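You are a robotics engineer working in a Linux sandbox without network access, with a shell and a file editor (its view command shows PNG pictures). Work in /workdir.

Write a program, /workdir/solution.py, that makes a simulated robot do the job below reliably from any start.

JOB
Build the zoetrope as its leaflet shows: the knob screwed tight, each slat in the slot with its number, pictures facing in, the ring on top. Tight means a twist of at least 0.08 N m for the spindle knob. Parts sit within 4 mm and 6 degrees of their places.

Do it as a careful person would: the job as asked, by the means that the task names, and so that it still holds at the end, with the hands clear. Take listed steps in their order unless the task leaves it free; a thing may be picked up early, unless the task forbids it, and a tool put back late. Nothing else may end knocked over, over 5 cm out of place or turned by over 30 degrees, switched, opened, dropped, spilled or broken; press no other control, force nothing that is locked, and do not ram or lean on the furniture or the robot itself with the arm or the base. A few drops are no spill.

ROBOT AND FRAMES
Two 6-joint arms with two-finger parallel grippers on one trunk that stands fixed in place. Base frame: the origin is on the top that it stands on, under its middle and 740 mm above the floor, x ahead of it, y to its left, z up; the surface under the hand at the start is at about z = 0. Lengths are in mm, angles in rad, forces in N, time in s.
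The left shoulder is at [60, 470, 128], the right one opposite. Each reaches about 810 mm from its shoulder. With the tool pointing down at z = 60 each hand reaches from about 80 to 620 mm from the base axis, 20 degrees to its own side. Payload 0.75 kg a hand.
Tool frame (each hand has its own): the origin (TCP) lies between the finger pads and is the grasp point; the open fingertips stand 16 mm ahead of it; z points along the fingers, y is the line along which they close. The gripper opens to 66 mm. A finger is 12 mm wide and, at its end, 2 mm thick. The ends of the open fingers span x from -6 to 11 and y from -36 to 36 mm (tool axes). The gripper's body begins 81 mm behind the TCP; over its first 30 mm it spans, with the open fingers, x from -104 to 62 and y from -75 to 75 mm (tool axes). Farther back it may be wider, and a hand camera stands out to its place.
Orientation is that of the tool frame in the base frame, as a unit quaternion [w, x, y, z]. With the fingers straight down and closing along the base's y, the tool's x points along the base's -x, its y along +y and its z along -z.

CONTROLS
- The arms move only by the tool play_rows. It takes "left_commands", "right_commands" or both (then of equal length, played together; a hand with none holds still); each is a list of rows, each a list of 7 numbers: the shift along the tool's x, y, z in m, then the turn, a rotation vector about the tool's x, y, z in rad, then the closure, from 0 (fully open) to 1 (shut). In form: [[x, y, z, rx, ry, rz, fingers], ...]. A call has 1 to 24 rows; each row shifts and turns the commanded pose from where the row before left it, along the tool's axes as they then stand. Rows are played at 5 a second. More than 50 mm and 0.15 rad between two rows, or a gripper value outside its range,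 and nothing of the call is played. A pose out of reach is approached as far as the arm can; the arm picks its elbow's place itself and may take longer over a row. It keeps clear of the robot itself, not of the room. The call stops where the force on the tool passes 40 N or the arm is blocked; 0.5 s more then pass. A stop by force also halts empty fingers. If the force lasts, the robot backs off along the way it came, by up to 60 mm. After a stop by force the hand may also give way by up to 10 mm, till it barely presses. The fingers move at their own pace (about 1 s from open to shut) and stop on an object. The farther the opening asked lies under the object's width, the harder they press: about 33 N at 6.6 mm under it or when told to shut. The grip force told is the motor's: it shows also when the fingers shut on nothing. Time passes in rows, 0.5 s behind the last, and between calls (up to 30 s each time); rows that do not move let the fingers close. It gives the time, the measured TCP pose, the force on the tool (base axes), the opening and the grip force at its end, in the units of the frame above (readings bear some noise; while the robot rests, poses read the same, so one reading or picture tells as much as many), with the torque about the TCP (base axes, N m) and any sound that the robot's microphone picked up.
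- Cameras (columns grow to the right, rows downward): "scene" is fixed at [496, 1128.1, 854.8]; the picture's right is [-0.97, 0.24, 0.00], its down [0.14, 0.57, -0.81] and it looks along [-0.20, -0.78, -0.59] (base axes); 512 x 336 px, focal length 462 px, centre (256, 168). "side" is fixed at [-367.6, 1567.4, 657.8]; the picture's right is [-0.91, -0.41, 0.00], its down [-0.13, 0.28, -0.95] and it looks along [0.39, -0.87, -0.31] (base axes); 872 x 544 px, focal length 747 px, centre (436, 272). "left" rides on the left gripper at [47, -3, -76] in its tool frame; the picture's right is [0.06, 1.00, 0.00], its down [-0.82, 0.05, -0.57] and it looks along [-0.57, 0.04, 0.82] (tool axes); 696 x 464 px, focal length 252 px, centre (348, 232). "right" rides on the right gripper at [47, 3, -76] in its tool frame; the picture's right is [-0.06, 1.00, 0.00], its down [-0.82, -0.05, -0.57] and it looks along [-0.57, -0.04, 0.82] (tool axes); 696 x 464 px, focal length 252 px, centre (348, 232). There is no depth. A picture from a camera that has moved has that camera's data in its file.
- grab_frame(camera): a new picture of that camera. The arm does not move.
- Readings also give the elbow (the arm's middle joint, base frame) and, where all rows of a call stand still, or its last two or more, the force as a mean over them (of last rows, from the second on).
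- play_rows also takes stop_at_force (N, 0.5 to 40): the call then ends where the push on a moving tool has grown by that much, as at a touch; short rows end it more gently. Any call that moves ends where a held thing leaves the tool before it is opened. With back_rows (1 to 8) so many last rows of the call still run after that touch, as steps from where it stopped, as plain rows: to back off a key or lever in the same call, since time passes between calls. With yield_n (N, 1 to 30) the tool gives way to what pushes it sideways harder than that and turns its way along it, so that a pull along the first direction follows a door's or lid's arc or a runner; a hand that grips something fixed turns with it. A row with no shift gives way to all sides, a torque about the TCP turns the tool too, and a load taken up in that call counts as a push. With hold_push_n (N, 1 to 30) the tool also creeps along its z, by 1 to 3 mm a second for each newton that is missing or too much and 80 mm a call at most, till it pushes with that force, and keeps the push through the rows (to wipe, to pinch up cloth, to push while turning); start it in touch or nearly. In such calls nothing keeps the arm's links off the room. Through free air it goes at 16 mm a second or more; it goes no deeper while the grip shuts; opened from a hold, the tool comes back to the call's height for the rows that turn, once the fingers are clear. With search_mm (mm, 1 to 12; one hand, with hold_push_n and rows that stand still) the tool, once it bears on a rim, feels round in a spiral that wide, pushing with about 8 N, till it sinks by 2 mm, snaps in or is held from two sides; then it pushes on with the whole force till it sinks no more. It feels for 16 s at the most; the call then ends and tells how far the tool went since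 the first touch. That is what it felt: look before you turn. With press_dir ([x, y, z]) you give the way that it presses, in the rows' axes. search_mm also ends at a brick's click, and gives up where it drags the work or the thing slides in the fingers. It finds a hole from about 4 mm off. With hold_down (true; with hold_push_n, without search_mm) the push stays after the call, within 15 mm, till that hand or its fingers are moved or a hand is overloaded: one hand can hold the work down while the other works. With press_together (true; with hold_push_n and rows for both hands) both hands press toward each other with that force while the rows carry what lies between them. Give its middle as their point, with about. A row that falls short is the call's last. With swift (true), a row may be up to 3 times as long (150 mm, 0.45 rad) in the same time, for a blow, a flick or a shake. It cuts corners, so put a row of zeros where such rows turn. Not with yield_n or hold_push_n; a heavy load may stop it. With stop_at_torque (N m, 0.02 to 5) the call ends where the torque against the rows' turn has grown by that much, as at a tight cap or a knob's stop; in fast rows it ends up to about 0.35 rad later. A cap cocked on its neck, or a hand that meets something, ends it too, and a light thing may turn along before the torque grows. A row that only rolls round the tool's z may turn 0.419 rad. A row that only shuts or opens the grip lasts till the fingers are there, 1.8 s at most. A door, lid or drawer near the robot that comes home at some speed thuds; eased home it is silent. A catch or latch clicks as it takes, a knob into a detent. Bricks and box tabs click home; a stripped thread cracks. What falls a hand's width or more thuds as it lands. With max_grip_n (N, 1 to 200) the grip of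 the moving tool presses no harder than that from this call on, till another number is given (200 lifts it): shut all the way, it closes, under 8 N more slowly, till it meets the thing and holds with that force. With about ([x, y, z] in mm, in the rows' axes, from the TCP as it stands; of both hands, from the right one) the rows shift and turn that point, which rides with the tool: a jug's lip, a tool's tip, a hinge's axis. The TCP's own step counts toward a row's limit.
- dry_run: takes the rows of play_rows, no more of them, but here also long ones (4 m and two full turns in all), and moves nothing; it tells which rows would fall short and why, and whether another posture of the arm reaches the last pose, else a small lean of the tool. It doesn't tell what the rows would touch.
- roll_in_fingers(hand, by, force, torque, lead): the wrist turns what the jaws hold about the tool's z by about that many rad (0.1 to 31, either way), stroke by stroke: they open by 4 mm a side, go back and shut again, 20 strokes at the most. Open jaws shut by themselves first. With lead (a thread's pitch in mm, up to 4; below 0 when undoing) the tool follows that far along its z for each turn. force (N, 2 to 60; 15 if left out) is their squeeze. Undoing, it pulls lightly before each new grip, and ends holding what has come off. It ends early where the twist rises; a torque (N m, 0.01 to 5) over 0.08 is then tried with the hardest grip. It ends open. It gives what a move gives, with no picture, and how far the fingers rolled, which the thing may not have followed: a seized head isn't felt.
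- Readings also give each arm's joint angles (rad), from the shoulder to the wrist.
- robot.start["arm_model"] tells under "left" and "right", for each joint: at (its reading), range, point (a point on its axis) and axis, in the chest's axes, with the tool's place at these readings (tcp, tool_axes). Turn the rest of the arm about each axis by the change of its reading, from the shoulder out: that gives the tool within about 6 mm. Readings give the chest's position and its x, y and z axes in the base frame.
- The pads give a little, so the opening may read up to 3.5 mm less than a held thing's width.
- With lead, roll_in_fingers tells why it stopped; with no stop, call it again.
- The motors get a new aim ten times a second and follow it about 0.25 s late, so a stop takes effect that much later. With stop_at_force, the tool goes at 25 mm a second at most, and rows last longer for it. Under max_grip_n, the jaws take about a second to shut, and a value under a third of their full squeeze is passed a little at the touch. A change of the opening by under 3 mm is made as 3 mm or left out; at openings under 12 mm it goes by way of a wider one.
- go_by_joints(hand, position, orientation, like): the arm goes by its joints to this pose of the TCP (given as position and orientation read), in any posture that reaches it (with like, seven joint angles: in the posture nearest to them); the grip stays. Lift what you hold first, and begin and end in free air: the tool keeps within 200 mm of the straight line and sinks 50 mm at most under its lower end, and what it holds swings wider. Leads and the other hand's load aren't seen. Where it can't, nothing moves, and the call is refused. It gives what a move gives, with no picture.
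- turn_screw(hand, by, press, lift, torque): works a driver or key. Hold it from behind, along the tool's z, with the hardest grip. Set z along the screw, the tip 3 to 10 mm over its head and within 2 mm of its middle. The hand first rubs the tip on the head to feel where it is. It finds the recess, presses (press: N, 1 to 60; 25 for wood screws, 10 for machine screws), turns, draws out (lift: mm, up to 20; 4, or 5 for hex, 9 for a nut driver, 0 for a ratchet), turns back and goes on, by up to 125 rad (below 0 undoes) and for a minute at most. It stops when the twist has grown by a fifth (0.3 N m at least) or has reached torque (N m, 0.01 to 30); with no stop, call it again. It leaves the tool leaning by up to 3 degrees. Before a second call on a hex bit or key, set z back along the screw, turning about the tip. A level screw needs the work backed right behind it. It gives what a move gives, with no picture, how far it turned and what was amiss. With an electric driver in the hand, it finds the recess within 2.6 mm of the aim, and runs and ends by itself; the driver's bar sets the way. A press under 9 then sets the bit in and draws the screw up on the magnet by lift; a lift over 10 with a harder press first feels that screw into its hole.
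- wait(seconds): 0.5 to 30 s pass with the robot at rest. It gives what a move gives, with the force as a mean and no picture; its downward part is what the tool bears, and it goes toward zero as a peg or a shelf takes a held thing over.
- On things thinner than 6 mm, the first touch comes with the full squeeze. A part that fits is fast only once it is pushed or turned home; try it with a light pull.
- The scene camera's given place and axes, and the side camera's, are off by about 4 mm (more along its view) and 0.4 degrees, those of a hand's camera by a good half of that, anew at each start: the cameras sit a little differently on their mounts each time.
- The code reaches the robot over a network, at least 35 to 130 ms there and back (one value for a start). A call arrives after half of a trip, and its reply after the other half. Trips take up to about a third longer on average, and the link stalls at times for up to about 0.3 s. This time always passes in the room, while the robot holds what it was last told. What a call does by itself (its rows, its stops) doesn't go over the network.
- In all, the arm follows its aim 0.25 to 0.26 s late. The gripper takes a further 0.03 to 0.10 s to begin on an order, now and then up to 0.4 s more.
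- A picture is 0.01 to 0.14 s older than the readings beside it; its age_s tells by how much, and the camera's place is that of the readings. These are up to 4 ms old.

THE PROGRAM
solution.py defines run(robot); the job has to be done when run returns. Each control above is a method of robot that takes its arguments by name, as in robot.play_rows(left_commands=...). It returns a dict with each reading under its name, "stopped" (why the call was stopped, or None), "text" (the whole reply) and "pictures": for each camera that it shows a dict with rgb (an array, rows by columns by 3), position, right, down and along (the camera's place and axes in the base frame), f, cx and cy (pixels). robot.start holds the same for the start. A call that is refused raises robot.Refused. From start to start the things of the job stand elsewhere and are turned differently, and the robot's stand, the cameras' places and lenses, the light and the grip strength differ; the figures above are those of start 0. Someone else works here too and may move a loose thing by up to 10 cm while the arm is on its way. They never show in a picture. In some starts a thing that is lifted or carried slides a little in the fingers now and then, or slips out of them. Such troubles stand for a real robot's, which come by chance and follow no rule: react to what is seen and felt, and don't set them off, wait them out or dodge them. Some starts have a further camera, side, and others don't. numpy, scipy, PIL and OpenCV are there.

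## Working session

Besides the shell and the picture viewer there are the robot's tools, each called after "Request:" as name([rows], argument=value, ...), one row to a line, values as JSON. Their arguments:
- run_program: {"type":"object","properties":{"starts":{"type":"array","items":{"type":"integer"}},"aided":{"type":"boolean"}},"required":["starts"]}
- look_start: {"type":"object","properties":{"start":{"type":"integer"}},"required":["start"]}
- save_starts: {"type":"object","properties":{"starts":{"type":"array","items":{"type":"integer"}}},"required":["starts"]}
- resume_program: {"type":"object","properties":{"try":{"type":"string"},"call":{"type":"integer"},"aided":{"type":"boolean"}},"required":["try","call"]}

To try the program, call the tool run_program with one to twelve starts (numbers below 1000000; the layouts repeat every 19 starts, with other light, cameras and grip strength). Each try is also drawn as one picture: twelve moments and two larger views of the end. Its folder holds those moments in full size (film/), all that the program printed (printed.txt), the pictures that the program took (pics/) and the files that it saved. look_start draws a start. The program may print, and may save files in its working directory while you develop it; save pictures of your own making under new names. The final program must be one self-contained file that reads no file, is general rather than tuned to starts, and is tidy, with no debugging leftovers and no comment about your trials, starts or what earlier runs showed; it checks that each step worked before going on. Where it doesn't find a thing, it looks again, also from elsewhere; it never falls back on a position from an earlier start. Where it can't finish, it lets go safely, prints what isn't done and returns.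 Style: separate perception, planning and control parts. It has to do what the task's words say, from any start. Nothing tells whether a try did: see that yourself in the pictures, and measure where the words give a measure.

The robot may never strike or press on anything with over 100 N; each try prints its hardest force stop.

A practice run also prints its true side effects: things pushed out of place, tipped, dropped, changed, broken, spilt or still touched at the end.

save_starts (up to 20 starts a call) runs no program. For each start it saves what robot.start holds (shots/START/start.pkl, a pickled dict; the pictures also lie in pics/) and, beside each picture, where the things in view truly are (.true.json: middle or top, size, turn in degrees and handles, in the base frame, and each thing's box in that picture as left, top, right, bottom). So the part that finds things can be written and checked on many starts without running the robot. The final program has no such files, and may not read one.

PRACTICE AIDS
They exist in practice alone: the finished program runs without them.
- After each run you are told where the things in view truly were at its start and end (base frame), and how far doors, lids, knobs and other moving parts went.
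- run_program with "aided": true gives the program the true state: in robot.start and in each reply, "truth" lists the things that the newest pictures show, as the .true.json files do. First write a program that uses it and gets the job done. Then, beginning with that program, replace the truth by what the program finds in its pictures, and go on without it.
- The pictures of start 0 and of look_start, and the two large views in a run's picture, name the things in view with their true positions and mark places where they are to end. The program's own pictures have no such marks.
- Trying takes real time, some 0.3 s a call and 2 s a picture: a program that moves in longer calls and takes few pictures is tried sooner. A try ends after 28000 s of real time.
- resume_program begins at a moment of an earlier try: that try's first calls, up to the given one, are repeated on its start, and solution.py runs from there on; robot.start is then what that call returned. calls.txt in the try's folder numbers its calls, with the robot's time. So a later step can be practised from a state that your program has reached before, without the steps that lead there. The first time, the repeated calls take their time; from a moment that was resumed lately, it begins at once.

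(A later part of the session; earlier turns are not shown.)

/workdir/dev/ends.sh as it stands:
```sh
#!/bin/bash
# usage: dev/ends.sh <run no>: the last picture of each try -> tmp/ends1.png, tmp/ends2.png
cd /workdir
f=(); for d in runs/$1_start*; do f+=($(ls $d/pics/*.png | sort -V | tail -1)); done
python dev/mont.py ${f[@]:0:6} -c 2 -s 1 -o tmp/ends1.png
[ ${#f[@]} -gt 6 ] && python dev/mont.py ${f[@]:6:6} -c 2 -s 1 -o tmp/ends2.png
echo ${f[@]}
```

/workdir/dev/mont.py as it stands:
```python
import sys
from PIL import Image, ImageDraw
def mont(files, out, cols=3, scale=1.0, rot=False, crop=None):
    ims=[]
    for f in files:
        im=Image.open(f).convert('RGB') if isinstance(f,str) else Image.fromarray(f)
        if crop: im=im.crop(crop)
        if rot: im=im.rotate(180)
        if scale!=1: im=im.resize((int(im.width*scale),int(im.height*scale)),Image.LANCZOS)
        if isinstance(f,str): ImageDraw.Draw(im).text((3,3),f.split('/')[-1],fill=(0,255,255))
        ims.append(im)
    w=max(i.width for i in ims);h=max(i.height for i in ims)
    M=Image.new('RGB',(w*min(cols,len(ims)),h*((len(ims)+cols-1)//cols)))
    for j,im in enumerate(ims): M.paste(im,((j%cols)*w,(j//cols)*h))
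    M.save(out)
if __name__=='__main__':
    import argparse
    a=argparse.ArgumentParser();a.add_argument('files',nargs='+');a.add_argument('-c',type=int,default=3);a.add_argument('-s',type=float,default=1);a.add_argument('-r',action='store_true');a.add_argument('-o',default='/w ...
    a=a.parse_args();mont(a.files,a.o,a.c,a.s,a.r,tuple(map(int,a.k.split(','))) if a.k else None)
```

Request:
run_program(starts=[197,198,199,200,201,202,203,204,205,206,207,211])

```text
start 197: the program ran to its end; ended at 1007 s after 645 calls; force stops 0; side effects: none; picture: runs/052_start197/film.png
truly, at the start (base frame, mm): zoetrope foot middle [336.0, 25.0, 47.0], turned -82.0 degrees; brass bearing middle [292.0, 445.0, 15.0], turned -152.0 degrees; slotted disc middle [330.0, 267.0, 22.0], turned -89.0 degrees; white spacer middle [205.0, 411.0, 9.0], turned 89.0 degrees; picture slat middle [511.0, -244.0, 52.0], turned -90.0 degrees; picture slat middle [479.0, 367.0, 52.0], turned -89.0 degrees; picture slat middle [511.0, -406.0, 52.0], turned -90.0 degrees; picture slat middle [481.0, 205.0, 52.0], turned -89.0 degrees; picture slat middle [477.0, 474.0, 52.0], turned -89.0 degrees; picture slat middle [511.0, -190.0, 52.0], turned -90.0 degrees; picture slat middle [479.0, 313.0, 52.0], turned -89.0 degrees; picture slat middle [511.0, -352.0, 52.0], turned -90.0 degrees; picture slat middle [478.0, 420.0, 52.0], turned -89.0 degrees; picture slat middle [511.0, -136.0, 52.0], turned -90.0 degrees; picture slat middle [511.0, -298.0, 52.0], turned -90.0 degrees; picture slat middle [480.0, 259.0, 52.0], turned -89.0 degrees
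truly, at the end (base frame, mm): zoetrope foot middle [276.0, -4.0, 47.0], turned -85.0 degrees; brass bearing middle [276.0, -5.0, 42.0], turned 174.0 degrees; slotted disc middle [277.0, -4.0, 61.0], turned 90.0 degrees; picture slat middle [219.0, 29.0, 95.0], turned 60.0 degrees; picture slat middle [243.0, 54.0, 95.0], turned 30.0 degrees; picture slat middle [276.0, 64.0, 95.0], turned 0.0 degrees; picture slat middle [310.0, 55.0, 95.0], turned -30.0 degrees; picture slat middle [335.0, 30.0, 95.0], turned -60.0 degrees; picture slat middle [345.0, -4.0, 95.0], turned -90.0 degrees; picture slat middle [335.0, -38.0, 95.0], turned -120.0 degrees; picture slat middle [311.0, -62.0, 95.0], turned -150.0 degrees; picture slat middle [277.0, -70.0, 95.0], turned -180.0 degrees; picture slat middle [243.0, -63.0, 95.0], turned 150.0 degrees; picture slat middle [220.0, -37.0, 95.0], turned 120.0 degrees; picture slat middle [208.0, -4.0, 95.0], turned 90.0 degrees; top ring middle [276.0, -2.0, 132.0], turned 47.0 degrees
The zoetrope is built.

start 198: the program ran to its end; ended at 992 s after 638 calls; force stops 0; side effects: none; picture: runs/052_start198/film.png
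truly, at the start (base frame, mm): zoetrope foot middle [216.0, 34.0, 47.0], turned -98.0 degrees; brass bearing middle [512.0, 482.0, 6.0], turned -78.0 degrees; slotted disc middle [246.0, 247.0, 22.0], turned -90.0 degrees; white spacer middle [319.0, 112.0, 6.0], turned 116.0 degrees; picture slat middle [401.0, -260.0, 52.0], turned -90.0 degrees; picture slat middle [397.0, 343.0, 52.0], turned -90.0 degrees; picture slat middle [400.0, -422.0, 52.0], turned -90.0 degrees; picture slat middle [396.0, 181.0, 52.0], turned -90.0 degrees; picture slat middle [398.0, 451.0, 52.0], turned -90.0 degrees; picture slat middle [401.0, -206.0, 52.0], turned -90.0 degrees; picture slat middle [397.0, 289.0, 52.0], turned -90.0 degrees; picture slat middle [400.0, -368.0, 52.0], turned -90.0 degrees; picture slat middle [397.0, 397.0, 52.0], turned -90.0 degrees; picture slat middle [401.0, -152.0, 52.0], turned -90.0 degrees; picture slat middle [400.0, -314.0, 52.0], turned -90.0 degrees; picture slat middle [396.0, 235.0, 52.0], turned -90.0 degrees
truly, at the end (base frame, mm): zoetrope foot middle [231.0, 5.0, 47.0], turned -99.0 degrees; brass bearing middle [231.0, 4.0, 42.0], turned -63.0 degrees; slotted disc middle [231.0, 5.0, 61.0], turned 88.0 degrees; white spacer middle [231.0, 5.0, 80.0], turned -3.0 degrees; picture slat middle [174.0, 39.0, 95.0], turned 58.0 degrees; picture slat middle [199.0, 63.0, 95.0], turned 28.0 degrees; picture slat middle [233.0, 73.0, 95.0], turned -2.0 degrees; picture slat middle [266.0, 62.0, 95.0], turned -32.0 degrees; picture slat middle [290.0, 37.0, 95.0], turned -62.0 degrees; picture slat middle [299.0, 2.0, 95.0], turned -92.0 degrees; picture slat middle [289.0, -31.0, 95.0], turned -122.0 degrees; picture slat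 middle [263.0, -55.0, 95.0], turned -152.0 degrees; picture slat middle [229.0, -63.0, 95.0], turned 178.0 degrees; picture slat middle [195.0, -53.0, 95.0], turned 148.0 degrees; picture slat middle [171.0, -28.0, 95.0], turned 118.0 degrees; picture slat middle [164.0, 7.0, 95.0], turned 88.0 degrees
The zoetrope is built.

start 199: the program ran to its end; ended at 1256 s after 809 calls; force stops 0; side effects: none; picture: runs/052_start199/film.png
truly, at the start (base frame, mm): zoetrope foot middle [350.0, 39.0, 47.0], turned -77.0 degrees; slotted disc middle [249.0, 420.0, 21.0], turned 11.0 degrees; white spacer middle [701.0, 278.0, 6.0], turned 79.0 degrees; picture slat middle [497.0, -230.0, 52.0], turned -86.0 degrees; picture slat middle [511.0, 366.0, 52.0], turned -90.0 degrees; picture slat middle [508.0, -391.0, 52.0], turned -86.0 degrees; picture slat middle [511.0, 204.0, 52.0], turned -90.0 degrees; picture slat middle [511.0, 474.0, 52.0], turned -90.0 degrees; picture slat middle [494.0, -176.0, 52.0], turned -86.0 degrees; picture slat middle [511.0, 312.0, 52.0], turned -90.0 degrees; picture slat middle [504.0, -337.0, 52.0], turned -86.0 degrees; picture slat middle [511.0, 420.0, 52.0], turned -90.0 degrees; picture slat middle [491.0, -122.0, 52.0], turned -86.0 degrees; picture slat middle [501.0, -284.0, 52.0], turned -86.0 degrees; picture slat middle [511.0, 258.0, 52.0], turned -90.0 degrees; top ring middle [320.0, -173.0, 17.0], turned -106.0 degrees
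truly, at the end (base frame, mm): zoetrope foot middle [228.0, -1.0, 47.0], turned -83.0 degrees; slotted disc middle [228.0, -1.0, 61.0], turned 88.0 degrees; picture slat middle [172.0, 34.0, 95.0], turned 58.0 degrees; picture slat middle [196.0, 59.0, 95.0], turned 28.0 degrees; picture slat middle [230.0, 67.0, 95.0], turned -2.0 degrees; picture slat middle [264.0, 57.0, 95.0], turned -32.0 degrees; picture slat middle [288.0, 31.0, 95.0], turned -62.0 degrees; picture slat middle [296.0, -3.0, 95.0], turned -92.0 degrees; picture slat middle [286.0, -37.0, 95.0], turned -122.0 degrees; picture slat middle [260.0, -60.0, 95.0], turned -152.0 degrees; picture slat middle [226.0, -67.0, 95.0], turned 178.0 degrees; picture slat middle [193.0, -59.0, 95.0], turned 148.0 degrees; picture slat middle [169.0, -34.0, 95.0], turned 118.0 degrees; picture slat middle [160.0, 1.0, 95.0], turned 88.0 degrees; top ring middle [228.0, -2.0, 132.0], turned -119.0 degrees; spindle knob middle [228.0, -1.0, 95.0], turned 145.0 degrees
The zoetrope is built.

start 200: the program ran to its end; ended at 996 s after 638 calls; force stops 0; side effects: none; picture: runs/052_start200/film.png
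truly, at the start (base frame, mm): zoetrope foot middle [356.0, 34.0, 47.0], turned -95.0 degrees; brass bearing middle [268.0, 149.0, 6.0], turned -151.0 degrees; slotted disc middle [271.0, 302.0, 22.0], turned 101.0 degrees; white spacer middle [314.0, 183.0, 15.0], turned -47.0 degrees; picture slat middle [486.0, -228.0, 52.0], turned -84.0 degrees; picture slat middle [511.0, 366.0, 52.0], turned -90.0 degrees; picture slat middle [502.0, -389.0, 52.0], turned -84.0 degrees; picture slat middle [511.0, 204.0, 52.0], turned -90.0 degrees; picture slat middle [511.0, 474.0, 52.0], turned -90.0 degrees; picture slat middle [481.0, -174.0, 52.0], turned -84.0 degrees; picture slat middle [511.0, 312.0, 52.0], turned -90.0 degrees; picture slat middle [497.0, -335.0, 52.0], turned -84.0 degrees; picture slat middle [511.0, 420.0, 52.0], turned -90.0 degrees; picture slat middle [475.0, -120.0, 52.0], turned -84.0 degrees; picture slat middle [491.0, -281.0, 52.0], turned -84.0 degrees; picture slat middle [511.0, 258.0, 52.0], turned -90.0 degrees
truly, at the end (base frame, mm): zoetrope foot middle [226.0, -5.0, 47.0], turned -93.0 degrees; brass bearing middle [226.0, -5.0, 42.0], turned -107.0 degrees; slotted disc middle [226.0, -4.0, 61.0], turned 89.0 degrees; white spacer middle [226.0, -4.0, 80.0], turned -164.0 degrees; picture slat middle [168.0, 31.0, 95.0], turned 59.0 degrees; picture slat middle [194.0, 54.0, 95.0], turned 29.0 degrees; picture slat middle [228.0, 62.0, 95.0], turned -1.0 degrees; picture slat middle [286.0, 28.0, 95.0], turned -62.0 degrees; picture slat middle [294.0, -6.0, 95.0], turned -91.0 degrees; picture slat middle [284.0, -40.0, 95.0], turned -121.0 degrees; picture slat middle [258.0, -64.0, 95.0], turned -152.0 degrees;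 picture slat middle [224.0, -72.0, 95.0], turned 178.0 degrees; picture slat middle [191.0, -62.0, 95.0], turned 149.0 degrees; picture slat middle [167.0, -36.0, 95.0], turned 118.0 degrees; picture slat middle [158.0, -2.0, 95.0], turned 89.0 degrees; top ring middle [226.0, -4.0, 132.0], turned -140.0 degrees
The zoetrope is built.

start 201: the program ran to its end; ended at 954 s after 608 calls; force stops 0; side effects: none; picture: runs/052_start201/film.png
truly, at the start (base frame, mm): zoetrope foot middle [215.0, 48.0, 47.0], turned -97.0 degrees; brass bearing middle [313.0, 499.0, 15.0], turned 102.0 degrees; slotted disc middle [261.0, 269.0, 22.0], turned -90.0 degrees; white spacer middle [27.0, 148.0, 6.0], turned -9.0 degrees; picture slat middle [388.0, -255.0, 52.0], turned -94.0 degrees; picture slat middle [411.0, 366.0, 52.0], turned -90.0 degrees; picture slat middle [377.0, -416.0, 52.0], turned -94.0 degrees; picture slat middle [411.0, 204.0, 52.0], turned -90.0 degrees; picture slat middle [411.0, 474.0, 52.0], turned -90.0 degrees; picture slat middle [391.0, -201.0, 52.0], turned -94.0 degrees; picture slat middle [411.0, 312.0, 52.0], turned -90.0 degrees; picture slat middle [380.0, -362.0, 52.0], turned -94.0 degrees; picture slat middle [411.0, 420.0, 52.0], turned -90.0 degrees; picture slat middle [395.0, -147.0, 52.0], turned -94.0 degrees; picture slat middle [384.0, -308.0, 52.0], turned -94.0 degrees; picture slat middle [411.0, 258.0, 52.0], turned -90.0 degrees
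truly, at the end (base frame, mm): zoetrope foot middle [232.0, 2.0, 47.0], turned -104.0 degrees; brass bearing middle [232.0, 2.0, 42.0], turned 76.0 degrees; slotted disc middle [233.0, 2.0, 61.0], turned 88.0 degrees; white spacer middle [232.0, 2.0, 80.0], turned -47.0 degrees; picture slat middle [176.0, 36.0, 95.0], turned 58.0 degrees; picture slat middle [201.0, 61.0, 95.0], turned 28.0 degrees; picture slat middle [234.0, 70.0, 95.0], turned -2.0 degrees; picture slat middle [268.0, 60.0, 95.0], turned -32.0 degrees; picture slat middle [292.0, 34.0, 95.0], turned -62.0 degrees; picture slat middle [301.0, 0.0, 95.0], turned -92.0 degrees; picture slat middle [291.0, -34.0, 95.0], turned -122.0 degrees; picture slat middle [265.0, -59.0, 95.0], turned -152.0 degrees; picture slat middle [231.0, -65.0, 95.0], turned 178.0 degrees; picture slat middle [197.0, -56.0, 95.0], turned 148.0 degrees; picture slat middle [173.0, -31.0, 95.0], turned 118.0 degrees; picture slat middle [165.0, 4.0, 95.0], turned 89.0 degrees
The zoetrope is built.

start 202: the program ran to its end; ended at 929 s after 611 calls; force stops 0; side effects: none; picture: runs/052_start202/film.png
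truly, at the start (base frame, mm): zoetrope foot middle [317.0, 60.0, 47.0], turned -83.0 degrees; brass bearing middle [411.0, 476.0, 15.0], turned 69.0 degrees; slotted disc middle [225.0, 301.0, 22.0], turned 6.0 degrees; white spacer middle [246.0, 423.0, 15.0], turned -120.0 degrees; picture slat middle [486.0, -207.0, 52.0], turned -85.0 degrees; picture slat middle [485.0, 343.0, 52.0], turned -92.0 degrees; picture slat middle [499.0, -368.0, 52.0], turned -85.0 degrees; picture slat middle [480.0, 182.0, 52.0], turned -92.0 degrees; picture slat middle [488.0, 451.0, 52.0], turned -92.0 degrees; picture slat middle [482.0, -153.0, 52.0], turned -85.0 degrees; picture slat middle [483.0, 290.0, 52.0], turned -92.0 degrees; picture slat middle [495.0, -314.0, 52.0], turned -85.0 degrees; picture slat middle [486.0, 397.0, 52.0], turned -92.0 degrees; picture slat middle [477.0, -99.0, 52.0], turned -85.0 degrees; picture slat middle [490.0, -260.0, 52.0], turned -85.0 degrees; picture slat middle [482.0, 236.0, 52.0], turned -92.0 degrees
truly, at the end (base frame, mm): zoetrope foot middle [233.0, 15.0, 47.0], turned -87.0 degrees; brass bearing middle [233.0, 15.0, 42.0], turned 4.0 degrees; slotted disc middle [233.0, 15.0, 61.0], turned 103.0 degrees; white spacer middle [232.0, 15.0, 80.0], turned 72.0 degrees; picture slat middle [169.0, 35.0, 95.0], turned 73.0 degrees; picture slat middle [187.0, 64.0, 95.0], turned 43.0 degrees; picture slat middle [217.0, 81.0, 95.0], turned 13.0 degrees; picture slat middle [252.0, 80.0, 95.0], turned -17.0 degrees; picture slat middle [282.0, 61.0, 95.0], turned -47.0 degrees; picture slat middle [299.0, 30.0, 95.0], turned -77.0 degrees; picture slat middle [296.0, -4.0, 95.0], turned -107.0 degrees; picture slat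 middle [279.0, -35.0, 95.0], turned -137.0 degrees; picture slat middle [247.0, -50.0, 95.0], turned -167.0 degrees; picture slat middle [213.0, -48.0, 95.0], turned 163.0 degrees; picture slat middle [184.0, -30.0, 95.0], turned 133.0 degrees; picture slat middle [166.0, 0.0, 95.0], turned 103.0 degrees
The zoetrope is built.

start 203: the program ran to its end; ended at 1018 s after 629 calls; force stops 0; side effects: none; picture: runs/052_start203/film.png
truly, at the start (base frame, mm): zoetrope foot middle [307.0, 90.0, 47.0], turned -74.0 degrees; brass bearing middle [241.0, 526.0, 15.0], turned -160.0 degrees; slotted disc middle [284.0, 321.0, 22.0], turned -88.0 degrees; white spacer middle [163.0, 242.0, 9.0], turned 102.0 degrees; picture slat middle [452.0, -171.0, 52.0], turned -90.0 degrees; picture slat middle [431.0, 422.0, 52.0], turned -88.0 degrees; picture slat middle [451.0, -333.0, 52.0], turned -90.0 degrees; picture slat middle [436.0, 260.0, 52.0], turned -88.0 degrees; picture slat middle [427.0, 530.0, 52.0], turned -88.0 degrees; picture slat middle [453.0, -117.0, 52.0], turned -90.0 degrees; picture slat middle [432.0, 368.0, 52.0], turned -88.0 degrees; picture slat middle [451.0, -279.0, 52.0], turned -90.0 degrees; picture slat middle [429.0, 476.0, 52.0], turned -88.0 degrees; picture slat middle [453.0, -63.0, 52.0], turned -90.0 degrees; picture slat middle [452.0, -225.0, 52.0], turned -90.0 degrees; picture slat middle [434.0, 314.0, 52.0], turned -88.0 degrees
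truly, at the end (base frame, mm): zoetrope foot middle [236.0, 51.0, 47.0], turned -74.0 degrees; brass bearing middle [236.0, 50.0, 42.0], turned 163.0 degrees; slotted disc middle [236.0, 50.0, 61.0], turned 133.0 degrees; white spacer middle [236.0, 50.0, 80.0], turned -93.0 degrees; picture slat middle [171.0, 36.0, 95.0], turned 103.0 degrees; picture slat middle [171.0, 71.0, 95.0], turned 73.0 degrees; picture slat middle [189.0, 100.0, 95.0], turned 43.0 degrees; picture slat middle [221.0, 115.0, 95.0], turned 13.0 degrees; picture slat middle [256.0, 115.0, 95.0], turned -17.0 degrees; picture slat middle [284.0, 95.0, 95.0], turned -47.0 degrees; picture slat middle [302.0, 65.0, 95.0], turned -77.0 degrees; picture slat middle [301.0, 30.0, 95.0], turned -107.0 degrees; picture slat middle [281.0, 1.0, 95.0], turned -137.0 degrees; picture slat middle [251.0, -16.0, 95.0], turned -167.0 degrees; picture slat middle [216.0, -13.0, 95.0], turned 163.0 degrees; picture slat middle [187.0, 6.0, 95.0], turned 133.0 degrees
The zoetrope is built.

start 204: the program ran to its end; ended at 991 s after 655 calls; force stops 0; side effects: none; picture: runs/052_start204/film.png
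truly, at the start (base frame, mm): zoetrope foot middle [237.0, 59.0, 47.0], turned -105.0 degrees; brass bearing middle [123.0, 290.0, 6.0], turned 29.0 degrees; slotted disc middle [261.0, 269.0, 22.0], turned -90.0 degrees; white spacer middle [109.0, 345.0, 6.0], turned -127.0 degrees; picture slat middle [395.0, -256.0, 52.0], turned -89.0 degrees; picture slat middle [411.0, 366.0, 52.0], turned -90.0 degrees; picture slat middle [398.0, -418.0, 52.0], turned -89.0 degrees; picture slat middle [411.0, 204.0, 52.0], turned -90.0 degrees; picture slat middle [411.0, 474.0, 52.0], turned -90.0 degrees; picture slat middle [394.0, -202.0, 52.0], turned -89.0 degrees; picture slat middle [411.0, 312.0, 52.0], turned -90.0 degrees; picture slat middle [397.0, -364.0, 52.0], turned -89.0 degrees; picture slat middle [411.0, 420.0, 52.0], turned -90.0 degrees; picture slat middle [396.0, -310.0, 52.0], turned -89.0 degrees; picture slat middle [411.0, 258.0, 52.0], turned -90.0 degrees; top ring middle [153.0, -183.0, 15.0], turned -13.0 degrees
truly, at the end (base frame, mm): zoetrope foot middle [236.0, -3.0, 47.0], turned -114.0 degrees; brass bearing middle [236.0, -3.0, 42.0], turned -93.0 degrees; slotted disc middle [236.0, -3.0, 61.0], turned 89.0 degrees; white spacer middle [236.0, -3.0, 80.0], turned 89.0 degrees; picture slat middle [180.0, 32.0, 95.0], turned 59.0 degrees; picture slat middle [204.0, 56.0, 95.0], turned 29.0 degrees; picture slat middle [238.0, 66.0, 95.0], turned -1.0 degrees; picture slat middle [272.0, 56.0, 95.0], turned -31.0 degrees; picture slat middle [297.0, 30.0, 95.0], turned -61.0 degrees; picture slat middle [305.0, -5.0, 95.0], turned -91.0 degrees; picture slat middle [294.0, -38.0, 95.0], turned -121.0 degrees; picture slat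 middle [269.0, -62.0, 95.0], turned -151.0 degrees; picture slat middle [235.0, -70.0, 95.0], turned 179.0 degrees; picture slat middle [201.0, -59.0, 95.0], turned 149.0 degrees; picture slat middle [178.0, -35.0, 95.0], turned 119.0 degrees; picture slat middle [170.0, -1.0, 95.0], turned 89.0 degrees
The zoetrope is built.

start 205: the program ran to its end; ended at 1063 s after 663 calls; force stops 0; side effects: none; picture: runs/052_start205/film.png
truly, at the start (base frame, mm): zoetrope foot middle [314.0, 6.0, 47.0], turned -118.0 degrees; brass bearing middle [428.0, 229.0, 15.0], turned -141.0 degrees; slotted disc middle [242.0, 399.0, 22.0], turned 92.0 degrees; white spacer middle [632.0, 456.0, 6.0], turned -130.0 degrees; picture slat middle [506.0, -249.0, 52.0], turned -92.0 degrees; picture slat middle [480.0, 352.0, 52.0], turned -96.0 degrees; picture slat middle [500.0, -411.0, 52.0], turned -92.0 degrees; picture slat middle [463.0, 191.0, 52.0], turned -96.0 degrees; picture slat middle [491.0, 460.0, 52.0], turned -96.0 degrees; picture slat middle [508.0, -196.0, 52.0], turned -92.0 degrees; picture slat middle [474.0, 298.0, 52.0], turned -96.0 degrees; picture slat middle [502.0, -357.0, 52.0], turned -92.0 degrees; picture slat middle [485.0, 406.0, 52.0], turned -96.0 degrees; picture slat middle [510.0, -142.0, 52.0], turned -92.0 degrees; picture slat middle [504.0, -303.0, 52.0], turned -92.0 degrees; picture slat middle [469.0, 245.0, 52.0], turned -96.0 degrees
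truly, at the end (base frame, mm): zoetrope foot middle [227.0, 2.0, 47.0], turned -124.0 degrees; slotted disc middle [227.0, 2.0, 61.0], turned 88.0 degrees; white spacer middle [227.0, 2.0, 80.0], turned 144.0 degrees; picture slat middle [172.0, 37.0, 95.0], turned 58.0 degrees; picture slat middle [196.0, 61.0, 95.0], turned 28.0 degrees; picture slat middle [230.0, 70.0, 95.0], turned -2.0 degrees; picture slat middle [264.0, 59.0, 95.0], turned -32.0 degrees; picture slat middle [288.0, 34.0, 95.0], turned -62.0 degrees; picture slat middle [296.0, 0.0, 95.0], turned -92.0 degrees; picture slat middle [285.0, -34.0, 95.0], turned -122.0 degrees; picture slat middle [258.0, -56.0, 95.0], turned -152.0 degrees; picture slat middle [225.0, -64.0, 95.0], turned 178.0 degrees; picture slat middle [192.0, -54.0, 95.0], turned 148.0 degrees; picture slat middle [169.0, -29.0, 95.0], turned 118.0 degrees; picture slat middle [159.0, 5.0, 95.0], turned 88.0 degrees; top ring middle [227.0, 3.0, 132.0], turned -176.0 degrees
The zoetrope is built.

start 206: the program ran to its end; ended at 919 s after 607 calls; force stops 0; side effects: none; picture: runs/052_start206/film.png
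truly, at the start (base frame, mm): zoetrope foot middle [324.0, 32.0, 47.0], turned -89.0 degrees; brass bearing middle [222.0, 68.0, 6.0], turned 33.0 degrees; slotted disc middle [237.0, 285.0, 22.0], turned 166.0 degrees; white spacer middle [285.0, 416.0, 15.0], turned -1.0 degrees; picture slat middle [496.0, -243.0, 52.0], turned -91.0 degrees; picture slat middle [487.0, 372.0, 52.0], turned -89.0 degrees; picture slat middle [494.0, -405.0, 52.0], turned -91.0 degrees; picture slat middle [491.0, 210.0, 52.0], turned -89.0 degrees; picture slat middle [485.0, 480.0, 52.0], turned -89.0 degrees; picture slat middle [497.0, -189.0, 52.0], turned -91.0 degrees; picture slat middle [488.0, 318.0, 52.0], turned -89.0 degrees; picture slat middle [494.0, -351.0, 52.0], turned -91.0 degrees; picture slat middle [486.0, 426.0, 52.0], turned -89.0 degrees; picture slat middle [498.0, -135.0, 52.0], turned -91.0 degrees; picture slat middle [495.0, -297.0, 52.0], turned -91.0 degrees; picture slat middle [490.0, 264.0, 52.0], turned -89.0 degrees
truly, at the end (base frame, mm): zoetrope foot middle [292.0, 3.0, 47.0], turned -90.0 degrees; brass bearing middle [292.0, 3.0, 42.0], turned 127.0 degrees; slotted disc middle [292.0, 3.0, 61.0], turned 91.0 degrees; white spacer middle [292.0, 3.0, 80.0], turned 136.0 degrees; picture slat middle [234.0, 35.0, 95.0], turned 61.0 degrees; picture slat middle [258.0, 60.0, 95.0], turned 31.0 degrees; picture slat middle [291.0, 71.0, 95.0], turned 1.0 degrees; picture slat middle [325.0, 62.0, 95.0], turned -29.0 degrees; picture slat middle [351.0, 38.0, 95.0], turned -59.0 degrees; picture slat middle [360.0, 3.0, 95.0], turned -89.0 degrees; picture slat middle [351.0, -30.0, 95.0], turned -119.0 degrees; picture slat middle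 [327.0, -56.0, 95.0], turned -149.0 degrees; picture slat middle [293.0, -64.0, 95.0], turned -179.0 degrees; picture slat middle [259.0, -55.0, 95.0], turned 151.0 degrees; picture slat middle [235.0, -31.0, 95.0], turned 121.0 degrees; picture slat middle [225.0, 2.0, 95.0], turned 91.0 degrees
The zoetrope is built.

start 207: the program ran to its end; ended at 1045 s after 701 calls; force stops 0; side effects: none; picture: runs/052_start207/film.png
truly, at the start (base frame, mm): zoetrope foot middle [335.0, 10.0, 47.0], turned -98.0 degrees; brass bearing middle [360.0, 519.0, 6.0], turned -85.0 degrees; slotted disc middle [265.0, 235.0, 22.0], turned -171.0 degrees; white spacer middle [191.0, 411.0, 6.0], turned 121.0 degrees; picture slat middle [501.0, -251.0, 52.0], turned -94.0 degrees; picture slat middle [511.0, 366.0, 52.0], turned -90.0 degrees; picture slat middle [490.0, -413.0, 52.0], turned -94.0 degrees; picture slat middle [511.0, 204.0, 52.0], turned -90.0 degrees; picture slat middle [511.0, 474.0, 52.0], turned -90.0 degrees; picture slat middle [504.0, -198.0, 52.0], turned -94.0 degrees; picture slat middle [511.0, 312.0, 52.0], turned -90.0 degrees; picture slat middle [494.0, -359.0, 52.0], turned -94.0 degrees; picture slat middle [511.0, 420.0, 52.0], turned -90.0 degrees; picture slat middle [508.0, -144.0, 52.0], turned -94.0 degrees; picture slat middle [497.0, -305.0, 52.0], turned -94.0 degrees; picture slat middle [511.0, 258.0, 52.0], turned -90.0 degrees
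truly, at the end (base frame, mm): zoetrope foot middle [233.0, 0.0, 47.0], turned -88.0 degrees; brass bearing middle [233.0, 0.0, 42.0], turned 133.0 degrees; slotted disc middle [233.0, 0.0, 61.0], turned 89.0 degrees; white spacer middle [233.0, 0.0, 80.0], turned -35.0 degrees; picture slat middle [175.0, 35.0, 95.0], turned 59.0 degrees; picture slat middle [200.0, 59.0, 95.0], turned 29.0 degrees; picture slat middle [234.0, 68.0, 95.0], turned -1.0 degrees; picture slat middle [268.0, 58.0, 95.0], turned -31.0 degrees; picture slat middle [293.0, 33.0, 95.0], turned -61.0 degrees; picture slat middle [301.0, -1.0, 95.0], turned -91.0 degrees; picture slat middle [291.0, -35.0, 95.0], turned -121.0 degrees; picture slat middle [265.0, -59.0, 95.0], turned -151.0 degrees; picture slat middle [232.0, -66.0, 95.0], turned 179.0 degrees; picture slat middle [199.0, -57.0, 95.0], turned 149.0 degrees; picture slat middle [175.0, -32.0, 95.0], turned 119.0 degrees; picture slat middle [165.0, 1.0, 95.0], turned 89.0 degrees
The zoetrope is built.

start 211: the program ran to its end; ended at 1003 s after 663 calls; force stops 0; side effects: none; picture: runs/052_start211/film.png
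truly, at the start (base frame, mm): zoetrope foot middle [324.0, 34.0, 47.0], turned -92.0 degrees; brass bearing middle [198.0, 327.0, 6.0], turned 94.0 degrees; slotted disc middle [228.0, 208.0, 21.0], turned 83.0 degrees; white spacer middle [208.0, 412.0, 9.0], turned 89.0 degrees; picture slat middle [498.0, -254.0, 52.0], turned -89.0 degrees; picture slat middle [484.0, 373.0, 52.0], turned -85.0 degrees; picture slat middle [499.0, -416.0, 52.0], turned -89.0 degrees; picture slat middle [498.0, 211.0, 52.0], turned -85.0 degrees; picture slat middle [475.0, 480.0, 52.0], turned -85.0 degrees; picture slat middle [498.0, -200.0, 52.0], turned -89.0 degrees; picture slat middle [489.0, 319.0, 52.0], turned -85.0 degrees; picture slat middle [499.0, -362.0, 52.0], turned -89.0 degrees; picture slat middle [480.0, 427.0, 52.0], turned -85.0 degrees; picture slat middle [497.0, -146.0, 52.0], turned -89.0 degrees; picture slat middle [498.0, -308.0, 52.0], turned -89.0 degrees; picture slat middle [494.0, 265.0, 52.0], turned -85.0 degrees
truly, at the end (base frame, mm): zoetrope foot middle [232.0, -1.0, 47.0], turned -90.0 degrees; brass bearing middle [232.0, -1.0, 42.0], turned 118.0 degrees; slotted disc middle [232.0, -1.0, 61.0], turned 89.0 degrees; white spacer middle [232.0, -1.0, 80.0], turned 11.0 degrees; picture slat middle [174.0, 35.0, 95.0], turned 59.0 degrees; picture slat middle [200.0, 58.0, 95.0], turned 29.0 degrees; picture slat middle [234.0, 68.0, 95.0], turned -1.0 degrees; picture slat middle [268.0, 57.0, 95.0], turned -31.0 degrees; picture slat middle [292.0, 32.0, 95.0], turned -61.0 degrees; picture slat middle [300.0, -2.0, 95.0], turned -91.0 degrees; picture slat middle [290.0, -36.0, 95.0], turned -121.0 degrees; picture slat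 middle [264.0, -59.0, 95.0], turned -151.0 degrees; picture slat middle [231.0, -67.0, 95.0], turned 179.0 degrees; picture slat middle [198.0, -57.0, 95.0], turned 149.0 degrees; picture slat middle [174.0, -33.0, 95.0], turned 119.0 degrees; picture slat middle [164.0, 1.0, 95.0], turned 89.0 degrees
The zoetrope is built.
```

```bash
cd /workdir; dev/ends.sh 052; for d in runs/052_start*; do echo $d $(grep -c grab_frame $d/calls.txt) $(cat $d/printed.txt); done
```

```text
runs/052_start197/pics/693_right.png runs/052_start198/pics/687_right.png runs/052_start199/pics/866_left.png runs/052_start200/pics/689_left.png runs/052_start201/pics/659_right.png runs/052_start202/pics/659_right.png runs/052_start203/pics/681_right.png runs/052_start204/pics/705_right.png runs/052_start205/pics/716_right.png runs/052_start206/pics/656_right.png runs/052_start207/pics/753_left.png runs/052_start211/pics/713_right.png
runs/052_start197 101 The zoetrope is built.
runs/052_start198 103 The zoetrope is built.
runs/052_start199 148 The zoetrope is built.
runs/052_start200 104 The zoetrope is built.
runs/052_start201 100 The zoetrope is built.
runs/052_start202 100 The zoetrope is built.
runs/052_start203 108 The zoetrope is built.
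runs/052_start204 105 The zoetrope is built.
runs/052_start205 108 The zoetrope is built.
runs/052_start206 99 The zoetrope is built.
runs/052_start207 111 The zoetrope is built.
runs/052_start211 101 The zoetrope is built.
```

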